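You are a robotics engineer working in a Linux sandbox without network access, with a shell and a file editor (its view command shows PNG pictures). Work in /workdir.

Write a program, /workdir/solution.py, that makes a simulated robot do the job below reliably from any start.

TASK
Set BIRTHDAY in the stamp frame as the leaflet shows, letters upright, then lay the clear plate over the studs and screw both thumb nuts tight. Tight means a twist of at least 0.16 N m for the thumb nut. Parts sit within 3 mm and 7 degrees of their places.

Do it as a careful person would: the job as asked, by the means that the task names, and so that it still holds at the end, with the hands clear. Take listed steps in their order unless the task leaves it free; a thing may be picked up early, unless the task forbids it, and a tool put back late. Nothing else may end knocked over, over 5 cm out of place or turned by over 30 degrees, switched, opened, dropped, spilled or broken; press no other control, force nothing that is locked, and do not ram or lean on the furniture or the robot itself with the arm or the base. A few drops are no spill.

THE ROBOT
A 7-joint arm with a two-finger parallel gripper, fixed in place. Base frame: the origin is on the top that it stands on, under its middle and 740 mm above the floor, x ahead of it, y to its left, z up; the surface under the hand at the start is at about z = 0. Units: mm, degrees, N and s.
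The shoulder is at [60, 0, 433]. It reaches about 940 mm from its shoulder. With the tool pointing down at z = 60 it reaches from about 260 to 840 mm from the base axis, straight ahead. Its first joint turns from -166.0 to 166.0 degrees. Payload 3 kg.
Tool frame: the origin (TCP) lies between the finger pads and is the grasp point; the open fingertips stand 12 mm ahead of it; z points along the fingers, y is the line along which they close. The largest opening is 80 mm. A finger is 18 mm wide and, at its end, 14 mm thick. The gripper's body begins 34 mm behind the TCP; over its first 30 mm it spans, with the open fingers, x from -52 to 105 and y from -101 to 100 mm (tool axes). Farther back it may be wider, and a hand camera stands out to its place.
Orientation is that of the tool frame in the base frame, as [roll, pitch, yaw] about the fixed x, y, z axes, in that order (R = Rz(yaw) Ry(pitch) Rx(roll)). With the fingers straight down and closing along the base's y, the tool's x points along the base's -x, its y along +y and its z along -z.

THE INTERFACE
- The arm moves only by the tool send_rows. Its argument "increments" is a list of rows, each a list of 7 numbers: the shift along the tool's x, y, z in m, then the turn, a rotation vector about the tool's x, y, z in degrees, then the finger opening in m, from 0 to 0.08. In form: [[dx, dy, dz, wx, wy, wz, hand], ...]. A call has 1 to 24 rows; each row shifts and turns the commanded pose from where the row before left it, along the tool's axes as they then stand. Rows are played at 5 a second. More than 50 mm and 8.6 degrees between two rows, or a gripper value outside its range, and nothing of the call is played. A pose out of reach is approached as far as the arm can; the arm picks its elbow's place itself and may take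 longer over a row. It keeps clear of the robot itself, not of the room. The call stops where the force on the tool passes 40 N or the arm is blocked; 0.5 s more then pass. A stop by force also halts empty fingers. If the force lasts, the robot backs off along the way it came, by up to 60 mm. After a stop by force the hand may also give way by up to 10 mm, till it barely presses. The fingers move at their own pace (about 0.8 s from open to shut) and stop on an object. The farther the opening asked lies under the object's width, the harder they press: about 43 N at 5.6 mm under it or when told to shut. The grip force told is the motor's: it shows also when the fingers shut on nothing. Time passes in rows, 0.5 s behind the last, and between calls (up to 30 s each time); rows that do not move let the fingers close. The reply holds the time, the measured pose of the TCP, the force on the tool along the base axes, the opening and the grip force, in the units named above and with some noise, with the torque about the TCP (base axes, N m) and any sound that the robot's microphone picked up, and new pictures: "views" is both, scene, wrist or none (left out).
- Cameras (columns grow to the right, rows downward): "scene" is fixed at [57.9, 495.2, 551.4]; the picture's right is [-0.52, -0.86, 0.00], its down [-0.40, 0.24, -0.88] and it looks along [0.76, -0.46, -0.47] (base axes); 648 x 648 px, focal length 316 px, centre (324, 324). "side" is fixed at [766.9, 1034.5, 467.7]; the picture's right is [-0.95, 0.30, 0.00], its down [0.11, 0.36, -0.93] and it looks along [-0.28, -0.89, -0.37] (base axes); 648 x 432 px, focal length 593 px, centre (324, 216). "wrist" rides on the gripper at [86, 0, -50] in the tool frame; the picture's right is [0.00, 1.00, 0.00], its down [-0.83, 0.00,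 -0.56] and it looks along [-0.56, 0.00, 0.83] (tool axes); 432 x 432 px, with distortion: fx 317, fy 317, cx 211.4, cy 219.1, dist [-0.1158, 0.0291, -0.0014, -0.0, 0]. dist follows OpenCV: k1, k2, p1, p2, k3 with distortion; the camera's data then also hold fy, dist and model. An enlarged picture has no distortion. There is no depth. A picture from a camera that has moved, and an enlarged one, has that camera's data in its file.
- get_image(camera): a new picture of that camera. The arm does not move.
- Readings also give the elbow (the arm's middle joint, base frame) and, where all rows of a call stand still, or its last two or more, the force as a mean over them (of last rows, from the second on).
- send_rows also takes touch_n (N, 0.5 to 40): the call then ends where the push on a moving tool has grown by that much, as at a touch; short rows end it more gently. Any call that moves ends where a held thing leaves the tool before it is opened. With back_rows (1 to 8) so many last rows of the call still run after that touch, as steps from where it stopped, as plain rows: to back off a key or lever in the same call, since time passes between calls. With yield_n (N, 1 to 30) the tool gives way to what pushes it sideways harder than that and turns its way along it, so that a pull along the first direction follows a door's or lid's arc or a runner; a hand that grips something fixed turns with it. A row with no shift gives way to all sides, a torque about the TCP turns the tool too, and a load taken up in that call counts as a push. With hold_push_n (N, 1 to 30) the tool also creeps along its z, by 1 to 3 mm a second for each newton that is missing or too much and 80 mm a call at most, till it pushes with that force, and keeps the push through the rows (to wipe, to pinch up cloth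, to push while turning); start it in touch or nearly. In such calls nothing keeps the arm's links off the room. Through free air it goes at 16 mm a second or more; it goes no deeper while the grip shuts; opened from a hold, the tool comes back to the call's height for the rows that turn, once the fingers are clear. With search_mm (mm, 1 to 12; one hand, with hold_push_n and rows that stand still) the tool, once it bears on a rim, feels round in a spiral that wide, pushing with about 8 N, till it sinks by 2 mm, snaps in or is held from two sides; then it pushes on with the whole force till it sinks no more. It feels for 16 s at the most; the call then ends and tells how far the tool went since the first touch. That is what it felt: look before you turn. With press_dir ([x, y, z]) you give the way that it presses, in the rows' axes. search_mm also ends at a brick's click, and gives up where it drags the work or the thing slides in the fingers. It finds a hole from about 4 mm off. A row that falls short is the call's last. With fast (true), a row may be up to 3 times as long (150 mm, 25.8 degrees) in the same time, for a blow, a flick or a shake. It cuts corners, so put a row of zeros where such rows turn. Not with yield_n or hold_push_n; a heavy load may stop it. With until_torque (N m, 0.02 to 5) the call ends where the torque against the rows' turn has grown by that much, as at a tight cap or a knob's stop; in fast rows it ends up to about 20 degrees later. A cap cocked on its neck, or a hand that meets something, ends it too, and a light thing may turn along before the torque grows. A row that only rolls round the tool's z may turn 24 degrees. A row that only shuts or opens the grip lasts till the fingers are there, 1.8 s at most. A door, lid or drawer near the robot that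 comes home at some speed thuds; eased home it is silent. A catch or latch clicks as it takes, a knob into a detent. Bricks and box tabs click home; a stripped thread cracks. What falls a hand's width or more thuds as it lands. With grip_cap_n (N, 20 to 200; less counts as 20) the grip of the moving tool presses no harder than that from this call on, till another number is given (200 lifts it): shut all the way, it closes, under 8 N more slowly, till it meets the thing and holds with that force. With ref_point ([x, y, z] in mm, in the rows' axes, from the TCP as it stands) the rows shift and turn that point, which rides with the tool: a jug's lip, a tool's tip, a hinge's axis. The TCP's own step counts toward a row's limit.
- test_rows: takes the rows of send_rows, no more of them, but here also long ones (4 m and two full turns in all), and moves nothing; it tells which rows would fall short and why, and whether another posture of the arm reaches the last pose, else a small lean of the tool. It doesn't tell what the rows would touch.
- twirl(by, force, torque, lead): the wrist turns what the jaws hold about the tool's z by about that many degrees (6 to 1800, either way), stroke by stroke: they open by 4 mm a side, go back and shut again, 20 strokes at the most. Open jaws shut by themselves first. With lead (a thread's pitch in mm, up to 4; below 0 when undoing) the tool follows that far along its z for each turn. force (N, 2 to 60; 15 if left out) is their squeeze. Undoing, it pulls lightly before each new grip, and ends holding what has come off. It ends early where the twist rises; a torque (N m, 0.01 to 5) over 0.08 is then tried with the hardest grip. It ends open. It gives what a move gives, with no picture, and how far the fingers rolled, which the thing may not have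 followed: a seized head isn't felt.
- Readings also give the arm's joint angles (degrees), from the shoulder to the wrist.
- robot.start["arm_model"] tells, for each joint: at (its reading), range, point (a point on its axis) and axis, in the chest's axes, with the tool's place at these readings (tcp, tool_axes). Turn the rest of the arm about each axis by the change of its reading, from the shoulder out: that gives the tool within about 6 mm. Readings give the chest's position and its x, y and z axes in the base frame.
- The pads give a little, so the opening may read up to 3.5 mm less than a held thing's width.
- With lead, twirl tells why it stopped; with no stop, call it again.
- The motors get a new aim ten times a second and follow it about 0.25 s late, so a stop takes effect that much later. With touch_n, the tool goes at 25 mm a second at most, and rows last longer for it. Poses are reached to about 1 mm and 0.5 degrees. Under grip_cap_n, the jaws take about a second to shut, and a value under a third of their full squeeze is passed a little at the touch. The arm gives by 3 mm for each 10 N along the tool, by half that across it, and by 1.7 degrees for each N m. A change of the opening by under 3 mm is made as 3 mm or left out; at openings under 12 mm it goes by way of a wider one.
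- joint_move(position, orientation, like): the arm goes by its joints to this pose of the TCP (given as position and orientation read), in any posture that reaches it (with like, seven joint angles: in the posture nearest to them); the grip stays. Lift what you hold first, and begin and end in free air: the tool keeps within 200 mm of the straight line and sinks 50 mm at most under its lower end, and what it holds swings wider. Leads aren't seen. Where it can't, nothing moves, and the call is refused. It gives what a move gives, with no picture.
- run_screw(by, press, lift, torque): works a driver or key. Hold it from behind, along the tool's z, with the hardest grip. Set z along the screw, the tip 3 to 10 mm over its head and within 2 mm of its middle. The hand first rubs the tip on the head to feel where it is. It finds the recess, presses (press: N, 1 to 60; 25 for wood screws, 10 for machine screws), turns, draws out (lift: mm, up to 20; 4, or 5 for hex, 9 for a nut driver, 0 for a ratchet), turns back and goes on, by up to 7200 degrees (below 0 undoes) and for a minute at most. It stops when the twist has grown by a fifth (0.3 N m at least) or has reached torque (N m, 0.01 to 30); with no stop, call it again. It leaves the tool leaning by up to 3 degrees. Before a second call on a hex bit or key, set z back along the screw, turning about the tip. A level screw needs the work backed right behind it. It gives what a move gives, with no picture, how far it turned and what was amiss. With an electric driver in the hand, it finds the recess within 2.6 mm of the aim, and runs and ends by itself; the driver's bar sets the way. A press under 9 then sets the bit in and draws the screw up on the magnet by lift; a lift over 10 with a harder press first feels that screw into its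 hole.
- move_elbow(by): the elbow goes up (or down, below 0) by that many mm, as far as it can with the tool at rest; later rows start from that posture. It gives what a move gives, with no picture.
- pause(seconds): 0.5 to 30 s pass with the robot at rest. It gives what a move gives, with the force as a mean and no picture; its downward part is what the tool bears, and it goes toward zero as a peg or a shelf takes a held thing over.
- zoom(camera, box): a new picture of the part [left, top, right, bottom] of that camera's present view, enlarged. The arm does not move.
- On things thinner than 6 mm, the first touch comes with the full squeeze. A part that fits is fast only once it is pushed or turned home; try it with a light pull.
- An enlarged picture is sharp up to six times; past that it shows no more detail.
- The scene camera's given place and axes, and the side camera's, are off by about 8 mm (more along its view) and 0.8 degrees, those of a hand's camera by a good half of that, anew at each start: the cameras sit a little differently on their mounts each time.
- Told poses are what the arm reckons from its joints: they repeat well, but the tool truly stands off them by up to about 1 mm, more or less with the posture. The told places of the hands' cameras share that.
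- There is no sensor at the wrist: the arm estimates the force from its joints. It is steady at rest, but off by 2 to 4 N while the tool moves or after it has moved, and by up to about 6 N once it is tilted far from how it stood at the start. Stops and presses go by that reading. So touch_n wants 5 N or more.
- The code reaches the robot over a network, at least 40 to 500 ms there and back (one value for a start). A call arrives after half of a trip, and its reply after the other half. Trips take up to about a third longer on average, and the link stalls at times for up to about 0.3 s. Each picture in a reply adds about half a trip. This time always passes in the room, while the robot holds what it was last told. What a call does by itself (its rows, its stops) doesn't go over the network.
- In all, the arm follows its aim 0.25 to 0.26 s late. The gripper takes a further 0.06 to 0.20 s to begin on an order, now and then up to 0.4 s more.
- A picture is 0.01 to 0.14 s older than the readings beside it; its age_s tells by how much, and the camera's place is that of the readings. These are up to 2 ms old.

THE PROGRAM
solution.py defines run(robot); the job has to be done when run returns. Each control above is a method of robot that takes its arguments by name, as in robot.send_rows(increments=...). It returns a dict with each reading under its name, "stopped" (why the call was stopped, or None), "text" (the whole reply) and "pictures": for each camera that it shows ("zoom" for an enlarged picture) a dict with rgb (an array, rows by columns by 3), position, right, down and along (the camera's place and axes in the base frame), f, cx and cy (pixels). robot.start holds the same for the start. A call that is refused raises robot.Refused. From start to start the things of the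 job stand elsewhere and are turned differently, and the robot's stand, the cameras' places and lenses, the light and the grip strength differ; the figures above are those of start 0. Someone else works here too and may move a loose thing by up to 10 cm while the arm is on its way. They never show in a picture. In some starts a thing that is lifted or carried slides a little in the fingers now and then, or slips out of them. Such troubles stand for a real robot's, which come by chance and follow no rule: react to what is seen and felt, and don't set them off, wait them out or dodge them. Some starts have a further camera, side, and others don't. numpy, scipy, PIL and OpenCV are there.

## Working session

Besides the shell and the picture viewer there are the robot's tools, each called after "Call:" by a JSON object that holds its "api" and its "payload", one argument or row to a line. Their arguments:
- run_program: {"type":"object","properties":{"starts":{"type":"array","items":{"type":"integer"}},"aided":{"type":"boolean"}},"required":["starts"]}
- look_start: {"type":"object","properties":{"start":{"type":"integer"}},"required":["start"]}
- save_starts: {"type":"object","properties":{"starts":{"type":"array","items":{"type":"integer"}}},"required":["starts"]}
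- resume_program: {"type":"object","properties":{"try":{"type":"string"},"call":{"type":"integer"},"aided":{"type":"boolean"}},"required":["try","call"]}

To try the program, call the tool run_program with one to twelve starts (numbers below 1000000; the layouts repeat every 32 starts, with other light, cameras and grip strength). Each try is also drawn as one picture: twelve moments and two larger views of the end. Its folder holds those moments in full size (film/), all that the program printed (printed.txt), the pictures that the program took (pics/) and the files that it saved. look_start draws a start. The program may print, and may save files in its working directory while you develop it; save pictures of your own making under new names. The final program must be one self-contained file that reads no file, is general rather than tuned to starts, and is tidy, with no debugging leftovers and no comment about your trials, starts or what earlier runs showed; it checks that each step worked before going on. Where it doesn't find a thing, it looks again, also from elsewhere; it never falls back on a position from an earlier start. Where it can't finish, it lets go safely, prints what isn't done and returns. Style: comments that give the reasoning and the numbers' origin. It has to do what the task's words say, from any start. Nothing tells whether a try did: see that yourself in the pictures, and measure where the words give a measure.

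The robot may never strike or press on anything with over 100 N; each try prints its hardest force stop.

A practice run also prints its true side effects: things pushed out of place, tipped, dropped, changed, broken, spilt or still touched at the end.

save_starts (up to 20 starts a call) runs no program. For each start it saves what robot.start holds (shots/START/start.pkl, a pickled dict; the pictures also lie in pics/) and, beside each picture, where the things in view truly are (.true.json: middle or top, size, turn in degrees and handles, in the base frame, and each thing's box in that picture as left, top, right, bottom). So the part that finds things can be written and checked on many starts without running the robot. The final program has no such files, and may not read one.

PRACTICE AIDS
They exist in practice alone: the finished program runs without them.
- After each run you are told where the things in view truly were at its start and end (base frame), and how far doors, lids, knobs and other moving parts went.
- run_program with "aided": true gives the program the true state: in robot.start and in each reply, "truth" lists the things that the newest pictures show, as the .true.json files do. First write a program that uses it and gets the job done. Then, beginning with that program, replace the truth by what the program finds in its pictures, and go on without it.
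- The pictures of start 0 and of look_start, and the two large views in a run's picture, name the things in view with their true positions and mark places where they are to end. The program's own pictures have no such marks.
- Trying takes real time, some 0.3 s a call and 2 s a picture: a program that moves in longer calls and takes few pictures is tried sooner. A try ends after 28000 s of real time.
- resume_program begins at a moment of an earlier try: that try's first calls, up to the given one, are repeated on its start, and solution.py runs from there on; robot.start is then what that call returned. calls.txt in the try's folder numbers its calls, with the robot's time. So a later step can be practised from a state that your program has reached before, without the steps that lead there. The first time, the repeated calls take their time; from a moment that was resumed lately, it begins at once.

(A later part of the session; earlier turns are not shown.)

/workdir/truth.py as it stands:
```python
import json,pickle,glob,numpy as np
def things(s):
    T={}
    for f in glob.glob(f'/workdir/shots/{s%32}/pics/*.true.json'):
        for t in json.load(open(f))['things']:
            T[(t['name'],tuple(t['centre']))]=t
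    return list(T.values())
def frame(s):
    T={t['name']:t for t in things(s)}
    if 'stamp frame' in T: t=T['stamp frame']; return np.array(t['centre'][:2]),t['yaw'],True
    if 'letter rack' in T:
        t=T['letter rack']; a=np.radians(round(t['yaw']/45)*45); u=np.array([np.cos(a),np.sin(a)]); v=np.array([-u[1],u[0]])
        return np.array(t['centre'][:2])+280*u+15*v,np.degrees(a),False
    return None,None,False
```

View /workdir/pics/a.jpg

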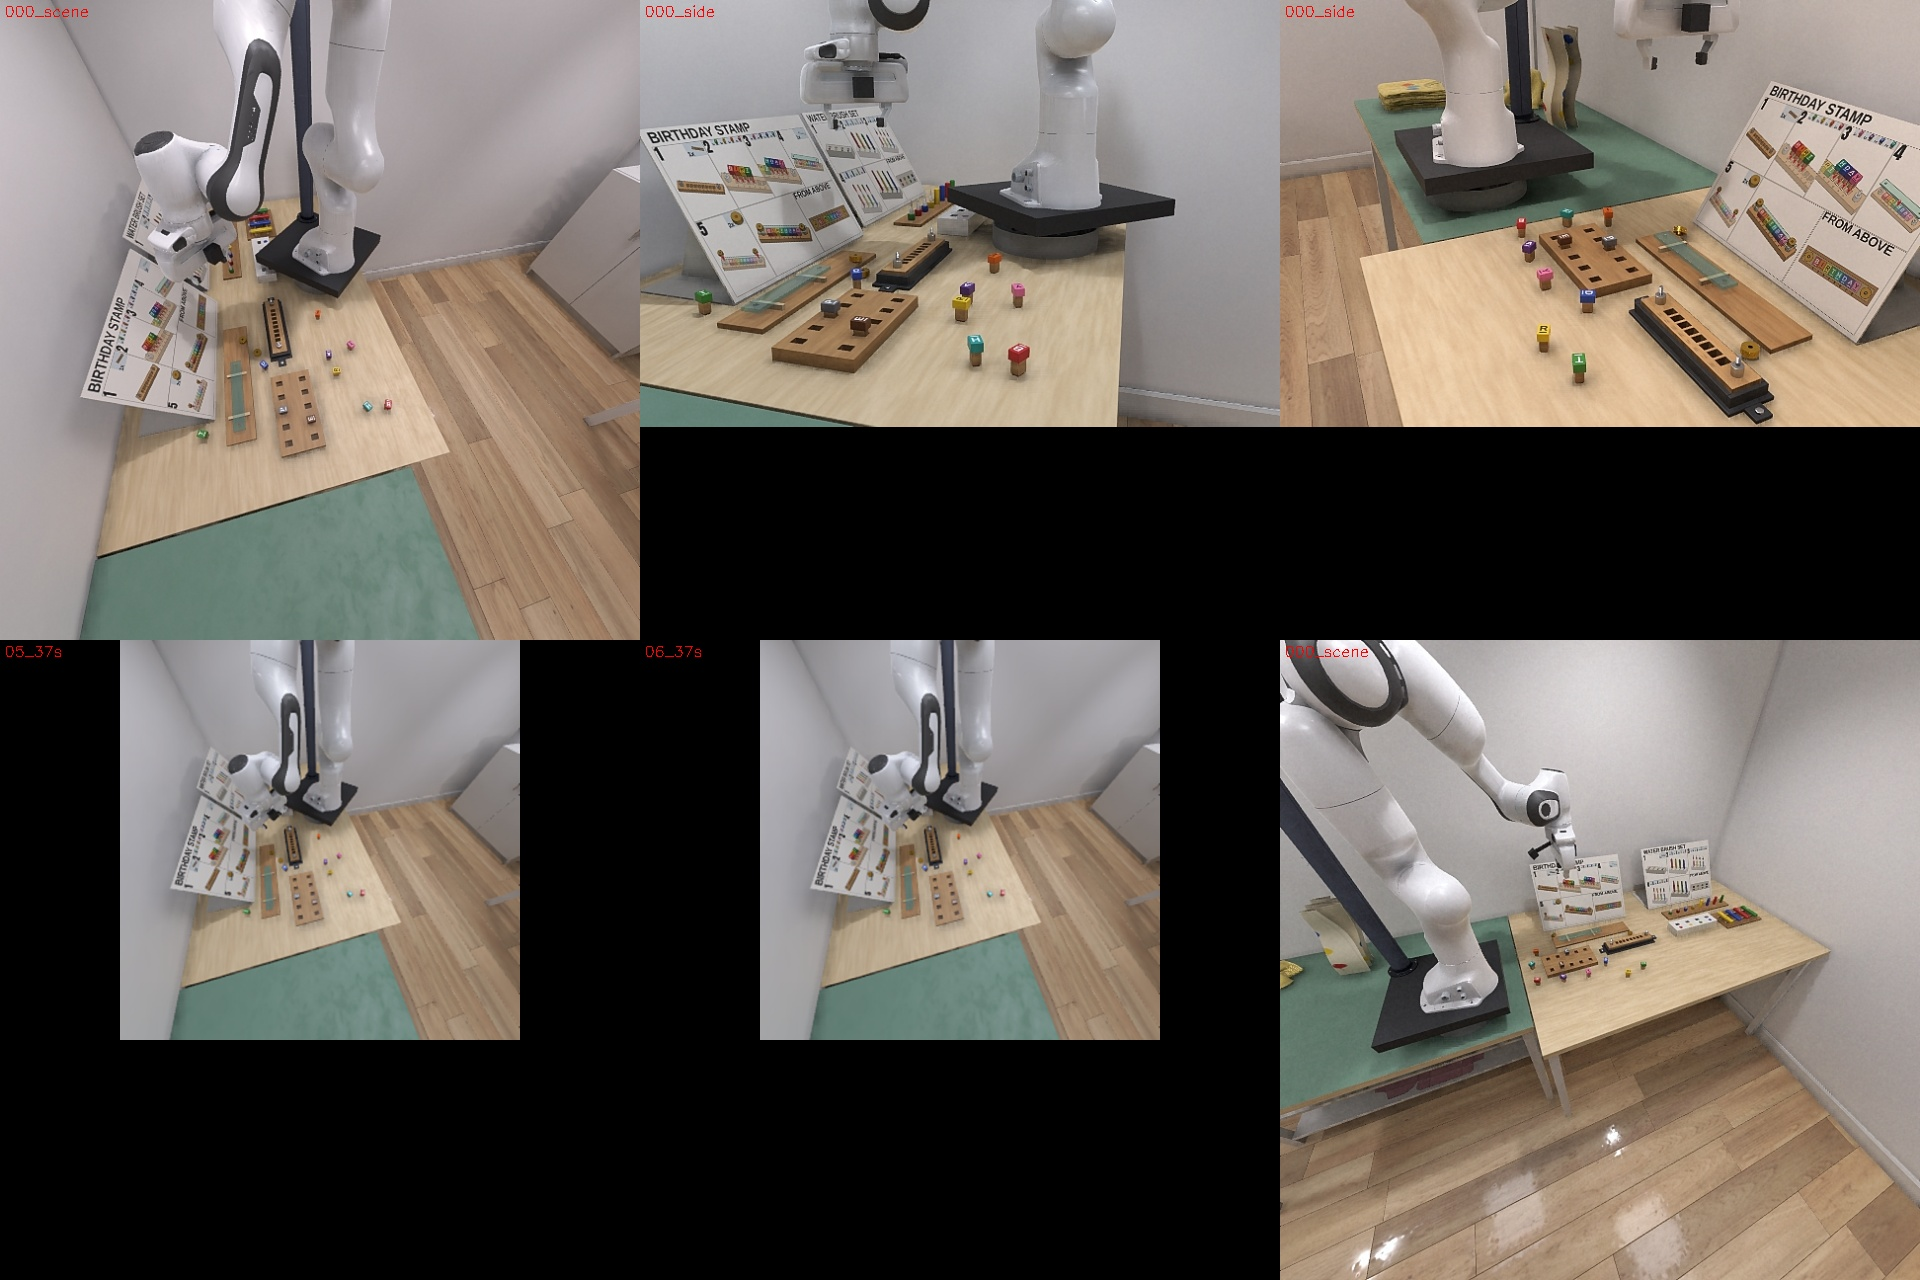

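```bash
cd /workdir && ls && wc -l src/*.py && cat src/a_base.py src/b_arm.py
```

```text
__pycache__
build.sh
dv.py
fit1.py
fit2.py
he0.npy
lib.py
mont.py
pics
runs
shots
solution.py
src
start0
tab.py
tab.txt
truth.py
  259 src/a_base.py
  281 src/b_arm.py
  150 src/c_frame.py
  285 src/d_parts.py
   35 src/dev.py
  170 src/e_room.py
  177 src/f_kinds.py
   69 src/g_start.py
  225 src/h_bench.py
  122 src/i_plan.py
  114 src/j_handle.py
   82 src/k_steps.py
    9 src/x_p1.py
   10 src/x_s2.py
   34 src/x_survey.py
   20 src/x_t.py
 2042 total
"""Sets BIRTHDAY in the stamp frame, lays the clear plate over the studs and tightens both nuts."""
import collections
import functools
import itertools

import cv2
import numpy as np
from scipy.ndimage import map_coordinates
from scipy.optimize import least_squares
from scipy.spatial.transform import Rotation

# Lengths are in mm and angles in degrees. A pose is a 4 x 4 matrix.

# ---------------------------------------------------------------- the kit
# Sizes are measured on the parts. The frame's axes: x along the row from socket 1 to 8, y away
# from the printed numbers, origin in the middle of its top face.
FRAME_SIZE = (210.0, 44.0, 16.5)
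FRAME_TOP = 28.5                    # above the table, when it sits in its holder
HOLDER_RIM = 22.0
SOCKET_SIZE = (13.0, 17.0)
SOCKET_X = (np.arange(8) - 3.5) * 17.0
STUD_X = 86.5
COLLAR_TOP, STUD_TOP = 12.2, 26.7   # above the frame's top

UP = np.array([0.0, 0.0, 1.0])
# Sets of motions that a fit may change: shifts along x, y, z are 0 to 2, turns about them 3 to 5.
ALL, LEVEL, UPRIGHT = [0, 1, 2, 3, 4, 5], [0, 1, 5], [0, 1, 2, 5]


class Trouble(Exception):
    """A step didn't work; the message tells what was seen or felt."""


# ---------------------------------------------------------------- poses
def pose(at=(0, 0, 0), turn=None):
    T = np.eye(4)
    T[:3, 3] = at
    if turn is not None:
        T[:3, :3] = turn
    return T


def rotvec(vector):
    return cv2.Rodrigues(np.radians(np.array(vector, float)))[0]


def rot(axis, angle):
    return rotvec(np.eye(3)['xyz'.index(axis)] * angle)


def turn_between(A, B):
    """The rotation vector from A to B, in A's axes."""
    return Rotation.from_matrix(A[:3, :3].T @ B[:3, :3]).as_rotvec(degrees=True)


def flat(x, y, z, yaw):
    return pose((x, y, z), rot('z', yaw))


def yaw_of(T):
    return np.degrees(np.arctan2(T[1, 0], T[0, 0]))


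def shifted(T, by):
    return pose(T[:3, 3] + by, T[:3, :3])


def at_height(T, z):
    return pose((*T[:2, 3], z), T[:3, :3])


def tilt_of(T):
    """The angle between a pose's z and the vertical, up or down."""
    return np.degrees(np.arccos(min(abs(T[2, 2]), 1.0)))


def apply(T, points):
    return np.asarray(points, float) @ T[:3, :3].T + T[:3, 3]


inv = np.linalg.inv
norm = np.linalg.norm


def unit(v):
    return v / np.maximum(norm(v, axis=-1, keepdims=True), 1e-9)


def wrap(angle, low=-180.0):
    return (angle - low) % 360.0 + low


def corners(low, high):
    return np.array(list(itertools.product(*zip(low, high))), float)


# ---------------------------------------------------------------- pictures
class View:
    """A picture and its camera. `mount` corrects the camera's told pose, in its own axes."""

    def __init__(self, picture, mount=None):
        self.rgb = np.ascontiguousarray(picture['rgb'])
        axes = np.column_stack([picture[k] for k in ('right', 'down', 'along')])
        self.told = pose(picture['position'], Rotation.from_matrix(axes).as_matrix())
        self.T = self.told if mount is None else self.told @ mount
        self.f = picture['f']
        # The told centre counts from a pixel's corner; arrays count from its middle.
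        self.centre = np.array([picture['cx'], picture['cy']]) - 0.5
        self.k1, self.k2 = picture.get('dist', (0, 0))[:2]
        self.size = np.array(self.rgb.shape[1::-1])
        self.hidden = np.zeros(self.rgb.shape[:2], np.uint8)   # where the fingers are
        self.gain = np.ones(3)                                 # takes out the colour cast

    @property
    def eye(self):
        return self.T[:3, 3]

    def colours(self):
        """The picture without its colour cast and grain."""
        return cv2.GaussianBlur((self.rgb * self.gain).astype(np.float32), (0, 0), 0.8) + 1

    def project(self, points, T=None):
        T = self.T if T is None else T
        q = (np.asarray(points, float) - T[:3, 3]) @ T[:3, :3]
        xy = q[..., :2] / np.maximum(q[..., 2:], 1.0)
        if self.k1:
            r2 = np.minimum((xy ** 2).sum(-1, keepdims=True), 2.0)
            xy = xy * (1 + self.k1 * r2 + self.k2 * r2 ** 2)
        return xy * self.f + self.centre

    def rays(self, pixels):
        seen = xy = (np.asarray(pixels, float) - self.centre) / self.f
        for _ in range(8 if self.k1 else 0):
            r2 = (xy ** 2).sum(-1, keepdims=True)
            xy = seen / (1 + self.k1 * r2 + self.k2 * r2 ** 2)
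        return np.concatenate([xy, np.ones_like(xy[..., :1])], -1) @ self.T[:3, :3].T

    def on_level(self, pixels, z):
        ray = self.rays(pixels)
        return self.eye + ray * (z - self.eye[2]) / np.minimum(ray[..., 2:], -1e-3)

    def scale(self, point):
        """Pixels per mm at that point."""
        return self.f / max((point - self.eye) @ self.T[:3, 2], 1.0)

    def shows(self, pixels, border=2):
        inside = ((pixels >= border) & (pixels <= self.size - 1 - border)).all(-1)
        at = np.clip(np.round(pixels), 0, self.size - 1).astype(int)
        return inside & (self.hidden[at[..., 1], at[..., 0]] == 0)

    def box_round(self, points, margin, T=None):
        """The square to enlarge for these points and `margin` mm round them, or None."""
        T = self.T if T is None else T
        points = np.atleast_2d(points)
        pixels = self.project(points, T)
        spare = margin * self.f / max(np.mean((points - T[:3, 3]) @ T[:3, 2]), 30)
        low, high = (np.clip(p, 0, self.size) for p in (pixels.min(0) - spare, pixels.max(0) + spare))
        if (high - low).min() < 8:
            return None
        # An enlargement is sharp up to six times.
        half = np.clip((high - low).max(), self.size.max() / 6, self.size.min()) / 2
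        middle = np.clip((low + high) / 2, half, self.size - half)
        return [int(round(v)) for v in (*(middle - half), *(middle + half))]

    def outline(self, points):
        """Mask of the convex body with these corners."""
        mask = np.zeros_like(self.hidden)
        pixels = np.clip(self.project(points), -5000, 5000)
        cv2.fillConvexPoly(mask, cv2.convexHull(np.round(pixels * 8).astype(np.int32)), 1, shift=3)
        return mask

    def flatten(self, T, half, step, image=None):
        """The plane z = 0 of T as a map, rows along its y and columns along its x, with the
        mask of what the picture shows of it."""
        image = self.rgb if image is None else image
        x, y = (np.arange(-round(h / step), round(h / step) + 1) * step for h in half)
        grid = np.stack(np.broadcast_arrays(x[None, :], y[:, None], 0.0), -1)
        pixels = self.project(apply(T, grid)).astype(np.float32)
        blur = 0.4 * step * self.scale(T[:3, 3])
        if 0.6 < blur < 6:
            image = cv2.GaussianBlur(image, (0, 0), blur)
        return (cv2.remap(image, pixels, None, cv2.INTER_LINEAR, borderMode=cv2.BORDER_REPLICATE),
                self.shows(pixels, 0))


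def edge_offsets(view, image, points, tangents, outward, reach, signed):
    """Looks across model edges, `reach` mm either way, for the sharpest step in `image`.

    With `signed`, only steps that get brighter going outward count. Returns which points found
    one, where it lies, the pixel normals and the slopes as a share of the brightness there."""
    at = view.project(points)
    along = unit(view.project(points + 0.1 * tangents) - at)
    normal = along[:, ::-1] * (1, -1)
    normal *= np.where(((view.project(points + 0.1 * outward) - at) * normal).sum(1) < 0, -1, 1)[:, None]
    span = max(2.5, reach * view.scale(points.mean(0)))
    steps = np.arange(-np.ceil(span * 2) - 2, np.ceil(span * 2) + 3) / 2
    line = at[:, None] + steps[None, :, None] * normal[:, None]
    # Five parallel lines are averaged against the grain of the picture.
    wide = (line[None] + np.arange(-2, 3)[:, None, None, None] * along[None, :, None]).astype(np.float32)
    values = np.mean([cv2.remap(image, w, None, cv2.INTER_LINEAR, borderMode=cv2.BORDER_REPLICATE)
                      for w in wide], 0).reshape(len(at), len(steps), -1)
    slope = np.gradient(cv2.GaussianBlur(values, (7, 1), 1.4).reshape(values.shape), axis=1) * 2
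    slope = slope[..., 0] if signed else norm(slope, axis=2)
    # Of two like steps the nearer one wins.
    best = (slope * (1 - 0.4 * (steps / steps[-1]) ** 2))[:, 2:-2].argmax(1) + 2
    rows = np.arange(len(at))
    for _ in range(2):
        best = np.clip(best + np.sign(slope[rows, best + 1] - slope[rows, best - 1]).astype(int)
                       * (np.maximum(slope[rows, best + 1], slope[rows, best - 1]) > slope[rows, best]),
                       1, len(steps) - 2)
    before, peak, after = (slope[rows, best + k] for k in (-1, 0, 1))
    shift = steps[best] + np.clip(0.25 * (after - before) / np.maximum(2 * peak - before - after, 1e-6), -0.5, 0.5)
    found = at + shift[:, None] * normal
    ok = (peak >= np.maximum(before, after)) & (peak > 0) & view.shows(at, 4) & view.shows(found, 4)
    return ok, found, normal, peak / (values[rows, best].mean(1) + 12)


def placed_edges(T, edges):
    return apply(T, edges[:, 0]), edges[:, 1] @ T[:3, :3].T, edges[:, 2] @ T[:3, :3].T


def moved(T, x):
    """The pose after a shift x[:3] and a turn x[3:], both along its own axes."""
    return T @ pose(x[:3], rotvec(x[3:]))


def fit_edges(view, image, T, edges, free, reaches, signed=False, faint=0.015):
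    """Moves a model until its edges lie on steps in the picture.

    `edges` holds rows of point, tangent and outward normal; `free` lists which of the six motions
    of moved() may change. Returns the pose and the share of the shown edges that were met."""
    met = 0.0
    for reach in reaches:
        points, tangents, outward = placed_edges(T, edges)
        ok, found, normal, strength = edge_offsets(view, image, points, tangents, outward, reach, signed)
        ok &= strength > faint
        if ok.sum() < 12:
            return T, 0.0
        scale = view.scale(points[ok].mean(0))

        def misses(values):
            x = np.zeros(6)
            x[free] = values
            miss = ((view.project(apply(moved(T, x), edges[ok, 0])) - found[ok]) * normal[ok]).sum(1)
            # The faint pull towards the guess settles motions that the edges leave open.
            return np.r_[miss / scale, 0.01 * values]

        fit = least_squares(misses, np.zeros(len(free)), loss='cauchy', f_scale=0.3 * reach, max_nfev=12)
        x = np.zeros(6)
        x[free] = fit.x
        T = moved(T, x)
        near = abs(fit.fun[:ok.sum()]) < max(0.35, 1 / scale)
        met = near.sum() / view.shows(view.project(points), 4).sum()
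    return T, met


def red_image(view):
    """The red channel, in which wood is brightest against holes, ink and the black holder."""
    return view.rgb[..., 0].astype(np.float32)


# ---------------------------------------------------------------- the arm
SHOULDER = np.array([60.0, 0.0, 433.0])
ARM_SPAN = (232.0, 712.0)   # shoulder to wrist: 223 folded and 719 stretched, less a reserve
UPPER_ARM, FOREARM = 326.6, 392.8
WRIST_BACK, WRIST_ASIDE = 207.0, 88.0   # the wrist's place from the TCP, by the arm model
ROLL_RANGE = (-200.0, 110.0)            # the last joint's range, less 9 degrees a side
CAMERA = np.array([86.0, 0.0, -50.0])   # in the tool's axes
DOWN = np.diag([-1.0, 1.0, -1.0])       # fingers down, camera towards the base's -x


def azimuth(point):
    return np.degrees(np.arctan2(point[1] - SHOULDER[1], point[0] - SHOULDER[0]))


def radius(point):
    return norm(point[:2] - SHOULDER[:2])


def polar(r, angle, z):
    return np.array([*(SHOULDER[:2] + r * rot('z', angle)[:2, 0]), z])


def within(point, near, far):
    """The point, moved towards or away from the first joint's axis into that ring."""
    return polar(np.clip(radius(point), near, far), azimuth(point), point[2])


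def hand(yaw, pitch=0.0):
    """The tool's axes: the camera looks towards `yaw`; `pitch` swings the fingers to its side."""
    return rot('z', yaw) @ DOWN @ rot('y', pitch)


def lean_and_roll(T):
    """Splits the tool's axes into a lean from the vertical and about the last joint's angle."""
    axis = np.cross(-UP, T[:3, 2])
    lean = unit(axis) * np.degrees(np.arctan2(norm(axis), -T[2, 2]))
    yaw = yaw_of(rotvec(-lean) @ T[:3, :3] @ DOWN)
    # The gap in the joint's range lies round 135 degrees.
    return lean, wrap(azimuth(T[:3, 3]) - yaw, -225.0)


def wrist_of(T):
    """Where the wrist is when it stands aside towards the shoulder, as in a long reach."""
    axis = T[:3, 2]
    back = T[:3, 3] - WRIST_BACK * axis
    # Close to the base the offset still points at the first joint's axis, not up.
    aim = np.array([*SHOULDER[:2], back[2] + 0.25 * (SHOULDER[2] - back[2])]) - back
    return back + WRIST_ASIDE * unit(aim - (aim @ axis) * axis)


def nominal_joints(T):
    """About the joint angles for this pose with the elbow at its top."""
    wrist = wrist_of(T)
    span = np.clip(norm(wrist - SHOULDER), 100, 719)

    def corner(a, b, opposite):
        return np.degrees(np.arccos((a * a + b * b - opposite * opposite) / (2 * a * b)))

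    # The elbow stands 82.5 mm aside, so the links' lines are 14.6 and 12.1 degrees off their axes.
    shoulder = np.degrees(np.arctan2(radius(wrist), wrist[2] - SHOULDER[2])) - corner(UPPER_ARM, span, FOREARM) - 14.6
    elbow = 206.7 - corner(UPPER_ARM, FOREARM, span)
    outward = np.degrees(np.arctan2(T[:3, 2] @ rot('z', azimuth(wrist))[:, 0], -T[2, 2]))
    return [azimuth(wrist), shoulder, 0.0, elbow, 0.0, 180 + outward - shoulder - elbow, lean_and_roll(T)[1]]


def reserve(T):
    """How many mm the arm is from being fully stretched or folded. A degree to the stop of the
    wrist's bend (-35 degrees, less a reserve) counts as 3 mm."""
    span = norm(wrist_of(T) - SHOULDER)
    return min(ARM_SPAN[1] - span, span - ARM_SPAN[0], 3 * (nominal_joints(T)[5] + 28) if span < 450 else 99)


def in_reach(T):
    return reserve(T) >= 0 and ROLL_RANGE[0] < lean_and_roll(T)[1] < ROLL_RANGE[1]


def line(A, B, step, angle=6.0):
    """Poses on the straight way from A to B, at most `step` mm and `angle` degrees apart."""
    turn, way = turn_between(A, B), B[:3, 3] - A[:3, 3]
    n = int(max(1, np.ceil(norm(way) / step), np.ceil(norm(turn) / angle)))
    return [pose(A[:3, 3] + way * k / n, A[:3, :3] @ rotvec(turn * k / n)) for k in range(1, n + 1)]


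def reachable(T, spare=0.0):
    """The pose, moved along the radius as little as it takes to bring it within reach."""
    for _ in range(40):
        if reserve(T) >= spare:
            break
        at = T[:3, 3]
        T = pose(polar(radius(at) + (-6 if radius(at) > 500 else 6), azimuth(at), at[2]), T[:3, :3])
    return T


def sweep(A, B):
    """Poses from A to B: on the straight line, but round the base, within reach, and with the
    last joint kept off the gap in its range."""
    def coordinates(T):
        lean, roll = lean_and_roll(T)
        return np.array([*T[:3, 3], roll, *(rot('z', -azimuth(T[:3, 3])) @ lean)])

    a, b = coordinates(A), coordinates(B)
    length = norm((b - a)[:2])
    t = np.linspace(0, 1, 101)
    c = a + (b - a) * t[:, None]
    # The hand is 100 mm wide a side, and the stand reaches 80 mm beyond the first joint's axis.
    least = np.minimum(300, np.minimum(radius(a) + 0.6 * length * t, radius(b) + 0.6 * length * (1 - t)))
    angle = np.array([azimuth(p) for p in c])
    at = np.array([polar(max(radius(p), r), q, p[2]) for p, r, q in zip(c, least, angle)])
    if abs(angle[-1] - angle[0]) > 120:
        angle = np.linspace(angle[0], angle[-1], len(t))
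        at = np.array([polar(radius(p), q, p[2]) for p, q in zip(at, angle)])
    # A row may hold 50 mm and 8.6 degrees.
    turn = abs(np.diff(angle - c[:, 3])) + norm(np.diff(c[:, 4:], axis=0), axis=1) \
        + abs(np.diff(angle)) * np.radians(norm(c[1:, 4:], axis=1))
    cost = np.r_[0, np.cumsum(np.maximum(norm(np.diff(at, axis=0), axis=1) / 44, turn / 8) + 1e-6)]
    # Start and end are eased; the middle is then 1.2 times as fast as the mean.
    n = int(np.ceil(1.2 * cost[-1]))
    k = np.arange(1, n) / n
    table = np.column_stack([at, angle, c[:, 3:]])
    poses = []
    for done in cost[-1] * (k - 0.2 * np.sin(2 * np.pi * k) / (2 * np.pi)):
        row = [np.interp(done, cost, column) for column in table.T]
        poses.append(reachable(pose(row[:3], rotvec(rot('z', row[3]) @ row[5:]) @ hand(row[3] - row[4]))))
    return poses + [B]


def finger_corners(gap, side, grow=0.0):
    """One finger as two convex bodies in the tool's axes: its tip, and the shank that spreads."""
    y = gap / 2
    tip = corners((-9 - grow, y - grow, -7), (9 + grow, y + 14 + grow, 12 + grow))
    shank = np.vstack([corners((-9 - grow, y + 5 - grow, -5), (9 + grow, y + 14 + grow, -5)),
                       corners((-11 - grow, y + 8 - grow, -37), (11 + grow, y + 26 + grow, -22))])
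    return [body * (1, side, 1) for body in (tip, shank)]


class Arm:
    """Sends rows, keeps track of the commanded pose, and takes the hand camera's pictures."""

    def __init__(self, robot):
        self.robot = robot
        self.mount = np.eye(4)
        self.gain = np.ones(3)
        self.opening = 80.0
        self.note(robot.start)
        self.aim = self.T
        self.blank = View(robot.start['pictures']['wrist'])
        self.camera = pose(CAMERA, (inv(self.T) @ self.blank.told)[:3, :3])     # as told, in the tool's axes

    def note(self, reply):
        self.reply = reply
        self.T = pose(reply['position'], Rotation.from_euler('xyz', reply['orientation'], degrees=True).as_matrix())
        self.gap = reply['finger_gap']
        self.stop = reply['stopped']
        self.settled = False

    def rows(self, poses):
        rows, last = [], self.aim
        for T in poses:
            shift = last[:3, :3].T @ (T[:3, 3] - last[:3, 3]) / 1000
            rows.append([float(v) for v in (*shift, *turn_between(last, T), self.opening / 1000)])
            last = T
        return rows

    def play(self, poses, opening=None, **options):
        """Goes through the poses. Returns False where the robot stopped on the way."""
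        if opening is not None:
            self.opening = float(np.clip(opening, 0, 80))
        poses = [T for A, B in zip([self.aim] + poses, poses) for T in line(A, B, 49.0, 8.5)]
        calls = int(np.ceil(len(poses) / 24))
        for part in np.array_split(np.arange(len(poses)), calls):
            self.note(self.robot.send_rows(increments=self.rows([poses[i] for i in part]), **options))
            if self.stop:
                self.aim = self.T
                return False
            self.aim = poses[part[-1]]
        return True

    def straight(self, T, step=20.0, rest=0, **options):
        return self.play(line(self.aim, T, step) + [T] * rest, **options)

    def follow(self, poses, opening=None):
        """A long way through free air."""
        for part in np.array_split(np.arange(len(poses)), int(np.ceil(len(poses) / 24))):
            if not self.play([poses[i] for i in part], opening):
                return False
            self.straighten()
        return True

    def swing(self, T, rest=1):
        return self.follow(sweep(self.aim, T) + [T] * rest)

    def rise(self, by, **options):
        return self.straight(shifted(self.aim, by * UP), 15, **options)

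    def trim(self, T, tolerance=0.2):
        """Goes to the pose and takes out the millimetre or so that the joints' friction leaves."""
        if not self.straight(T, 10, 1):
            return False
        for _ in range(3):
            miss = T[:3, 3] - self.T[:3, 3]
            if norm(miss) < tolerance and norm(turn_between(T, self.T)) < 2 * tolerance or norm(miss) > 4:
                break
            aim = pose(self.aim[:3, 3] + 0.8 * miss, self.aim[:3, :3] @ rotvec(0.8 * turn_between(self.T, T)))
            if not self.play([aim, aim]):
                return False
        return True

    def feel_down(self, depth, touch=7.0, slow=()):
        """Goes down till the hand or its load touches. Between the two depths `slow` it creeps,
        since a stop takes effect 0.25 s late. Returns how far it went."""
        start, done, poses = self.T[2, 3], 0.0, []
        while done < depth:
            done = min(depth, done + (1.2 if slow and slow[0] - 3 < done < slow[1] else 4.0))
            poses.append(shifted(self.aim, -done * UP))
        self.play(poses, touch_n=touch)
        return start - self.T[2, 3]

    def straighten(self):
        """Turns of the hand drag the elbow sideways, till joints end at their stops."""
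        if abs(self.reply['joint angles'][2]) > 38:
            self.note(self.robot.move_elbow(by=80))
        if abs(self.reply['joint angles'][2]) > 90 and self.aim[2, 3] > 150:
            angles = Rotation.from_matrix(self.aim[:3, :3]).as_euler('xyz', degrees=True)
            try:
                self.note(self.robot.joint_move(position=self.aim[:3, 3].tolist(), orientation=angles.tolist(),
                                                like=[float(q) for q in nominal_joints(self.aim)]))
            except self.robot.Refused:
                pass    # the present posture serves, too

    def grip(self, opening, **options):
        return self.play([self.aim], opening, **options)

    def settle(self):
        if not self.settled:
            self.note(self.robot.pause(seconds=0.5))
            self.settled = True

    def seen(self, picture):
        """A picture's told place and the tool's differ by about 1 mm. The hand is steered by the
        tool's, so the camera's is reckoned from that."""
        view = View(picture)
        dbg('      cam-tool', view.told[:3, 3] - (self.T @ self.camera)[:3, 3], turn_between(self.T @ self.camera, view.told))
        view.told[:3, 3] = self.T[:3, 3] + view.told[:3, :3] @ self.camera[:3, :3].T @ self.camera[:3, 3]
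        view.T = view.told @ self.mount
        view.gain = self.gain
        for side in (-1, 1):
            for body in finger_corners(self.gap, side, 0.7 if self.calibrated else 5.0):
                view.hidden |= view.outline(apply(self.T, body))
        return view

    @property
    def calibrated(self):
        return not np.array_equal(self.mount, np.eye(4))

    def picture(self):
        self.settle()
        return self.seen(self.robot.get_image(camera='wrist')['pictures']['wrist'])

    def zoom(self, points, margin):
        """An enlarged picture of these points and `margin` mm round them, or None."""
        self.settle()
        box = self.blank.box_round(points, margin, self.T @ self.camera @ self.mount)
        return box and self.seen(self.robot.zoom(camera='wrist', box=box)['pictures']['zoom'])


def looking_at(point, axes, distance, slant):
    """The tool pose from which the camera sees the point `slant` degrees off the fingers' way."""
    return pose(point - axes @ (CAMERA + distance * rot('y', -slant)[:, 2]), axes)


def vantage(point, roll, distance, slant, low=90.0):
    """A pose to look at the point from, leaning only as far as the reach asks for."""
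    angle = azimuth(point)
    for lean in (0, 10, 20, 30) if radius(point) > 500 else (0, -10, -20):
        T = looking_at(point, rotvec(rot('z', angle)[:, 1] * -lean) @ hand(angle - roll), distance, slant)
        T[2, 3] = max(T[2, 3], low)
        if reserve(T) >= 25:
            break
    return reachable(T, 25)
```

```bash
cd /workdir; cat build.sh; cat src/dev.py; cat dv.py
```

```text
#!/bin/bash
# build.sh x_file : dev build
cd /workdir; cat src/[a-m]_*.py src/dev.py src/$1.py > solution.py; python3 -c "import ast;ast.parse(open('solution.py').read())"


# ---- development harness
import pickle as _pickle, time as _time, traceback as _tb
np.set_printoptions(precision=2, suppress=True, linewidth=170)
_log = None
def dbg(*a):
    print(*a, file=_log, flush=True)
def _short(r):
    keys=('clock','position','orientation','wrist_force','moment','finger_gap','finger_force','joint angles','elbow','chest position','chest axes','mean force')
    ex=[l[:150] for l in r['text'].split('\n') if l.split(':')[0] not in keys and not l.startswith(('joints allow','stopped in'))]
    return f"t{r['clock']} p{r['position']} o{r['orientation']} F{r['wrist_force']} Mz{r['moment'][2]} g{r['finger_gap']}/{r['finger_force']} q{[int(q) for q in r['joint angles']]} {(r['stopped'] or '')[:110]} {ex or ''}"
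class Spy:
    def __init__(s, robot): s._r=robot; s.start=robot.start; s.Refused=robot.Refused; s.n=0; s.truth={}; s.last=[]
    def __getattr__(s, name):
        def call(**k):
            r=getattr(s._r,name)(**k); s.n+=1
            if r.get('truth'): s.last=r['truth']
            for t in r.get('truth',[]): s.truth[t['name']]=t
            if 'clock' in r: dbg('   .',s.n,name[:5],len(k.get('increments',[])),{a:b for a,b in k.items() if a!='increments'} or '',_short(r))
            elif name=='test_rows': dbg('   .',s.n,name,r['text'][:300])
            else: dbg('   .',s.n,name)
            return r
        return call
def _dev(robot, f):
    global _log
    _log=open('log.txt','w'); t=_time.time()
    try: f(Spy(robot))
    except Exception:
        dbg(_tb.format_exc()); print(_tb.format_exc()[-400:])
    dbg('real time',int(_time.time()-t),'cpu',int(_time.process_time()))
def keep(name, obj):
    _pickle.dump(obj, open(name+'.pkl','wb'))
def plain(v):
    return dict(vars(v))
# offline loader: builds the library parts as a module
import glob,pickle,numpy as np,cv2
_src=''.join(open(f).read() for f in sorted(glob.glob('/workdir/src/[a-m]_*.py')))
exec(compile(_src,'libsrc','exec'))
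open('/tmp/libsrc.py','w').write(_src)
import truth
np.set_printoptions(precision=2,suppress=True,linewidth=170)
def dbg(*a): print(*a)
def keep(*a): pass
def unplain(d):
    v=View.__new__(View); v.__dict__.update(d); return v
def load(f): return pickle.load(open(f,'rb'))
def save(f,img):
    if img.ndim==2: img=np.dstack([img]*3)
    cv2.imwrite(f,np.clip(img,0,255).astype(np.uint8)[...,::-1])
import json
def picfile(f):
    d=json.load(open(f[:-4]+'.json')); d['rgb']=cv2.imread(f)[...,::-1].copy(); return d
def surveys():
    out={}
    for f in sorted(glob.glob('/workdir/runs/01[1-9]_start*/survey.pkl')): out[int(f.split('start')[1].split('/')[0])]=f[:-10]
    return out
def unplain(d,gain=None):
    v=View.__new__(View); v.gain=np.ones(3); v.__dict__.update(d)
    if gain is not None: v.gain=gain
    return v
def gain_of(S,frame):
    px=[]
    for w,_,_ in S:
        im,sh=unplain(w).flatten(frame@pose((-80,-140,-28.5)),(200,70),4); p=im[sh]; px.append(p[p.max(1)<250])
    px=np.vstack(px).astype(float)+1; return TABLE_COLOUR/np.median(px/px[:,1:2],0)
LET=dict(zip('red orange yellow green teal blue purple pink'.split(),'BIRTHDAY'))
def draw(im,v,T,bodies,c=(0,255,0)):
    for b in bodies:
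        cv2.polylines(im,[cv2.convexHull((v.project(apply(T,b))*8).astype(np.int32))],True,c,1,cv2.LINE_AA,3)
def grid(r,c): r=r+[r[0]*0]*(-len(r)%c); return np.vstack([np.hstack(r[i:i+c]) for i in range(0,len(r),c)])
```

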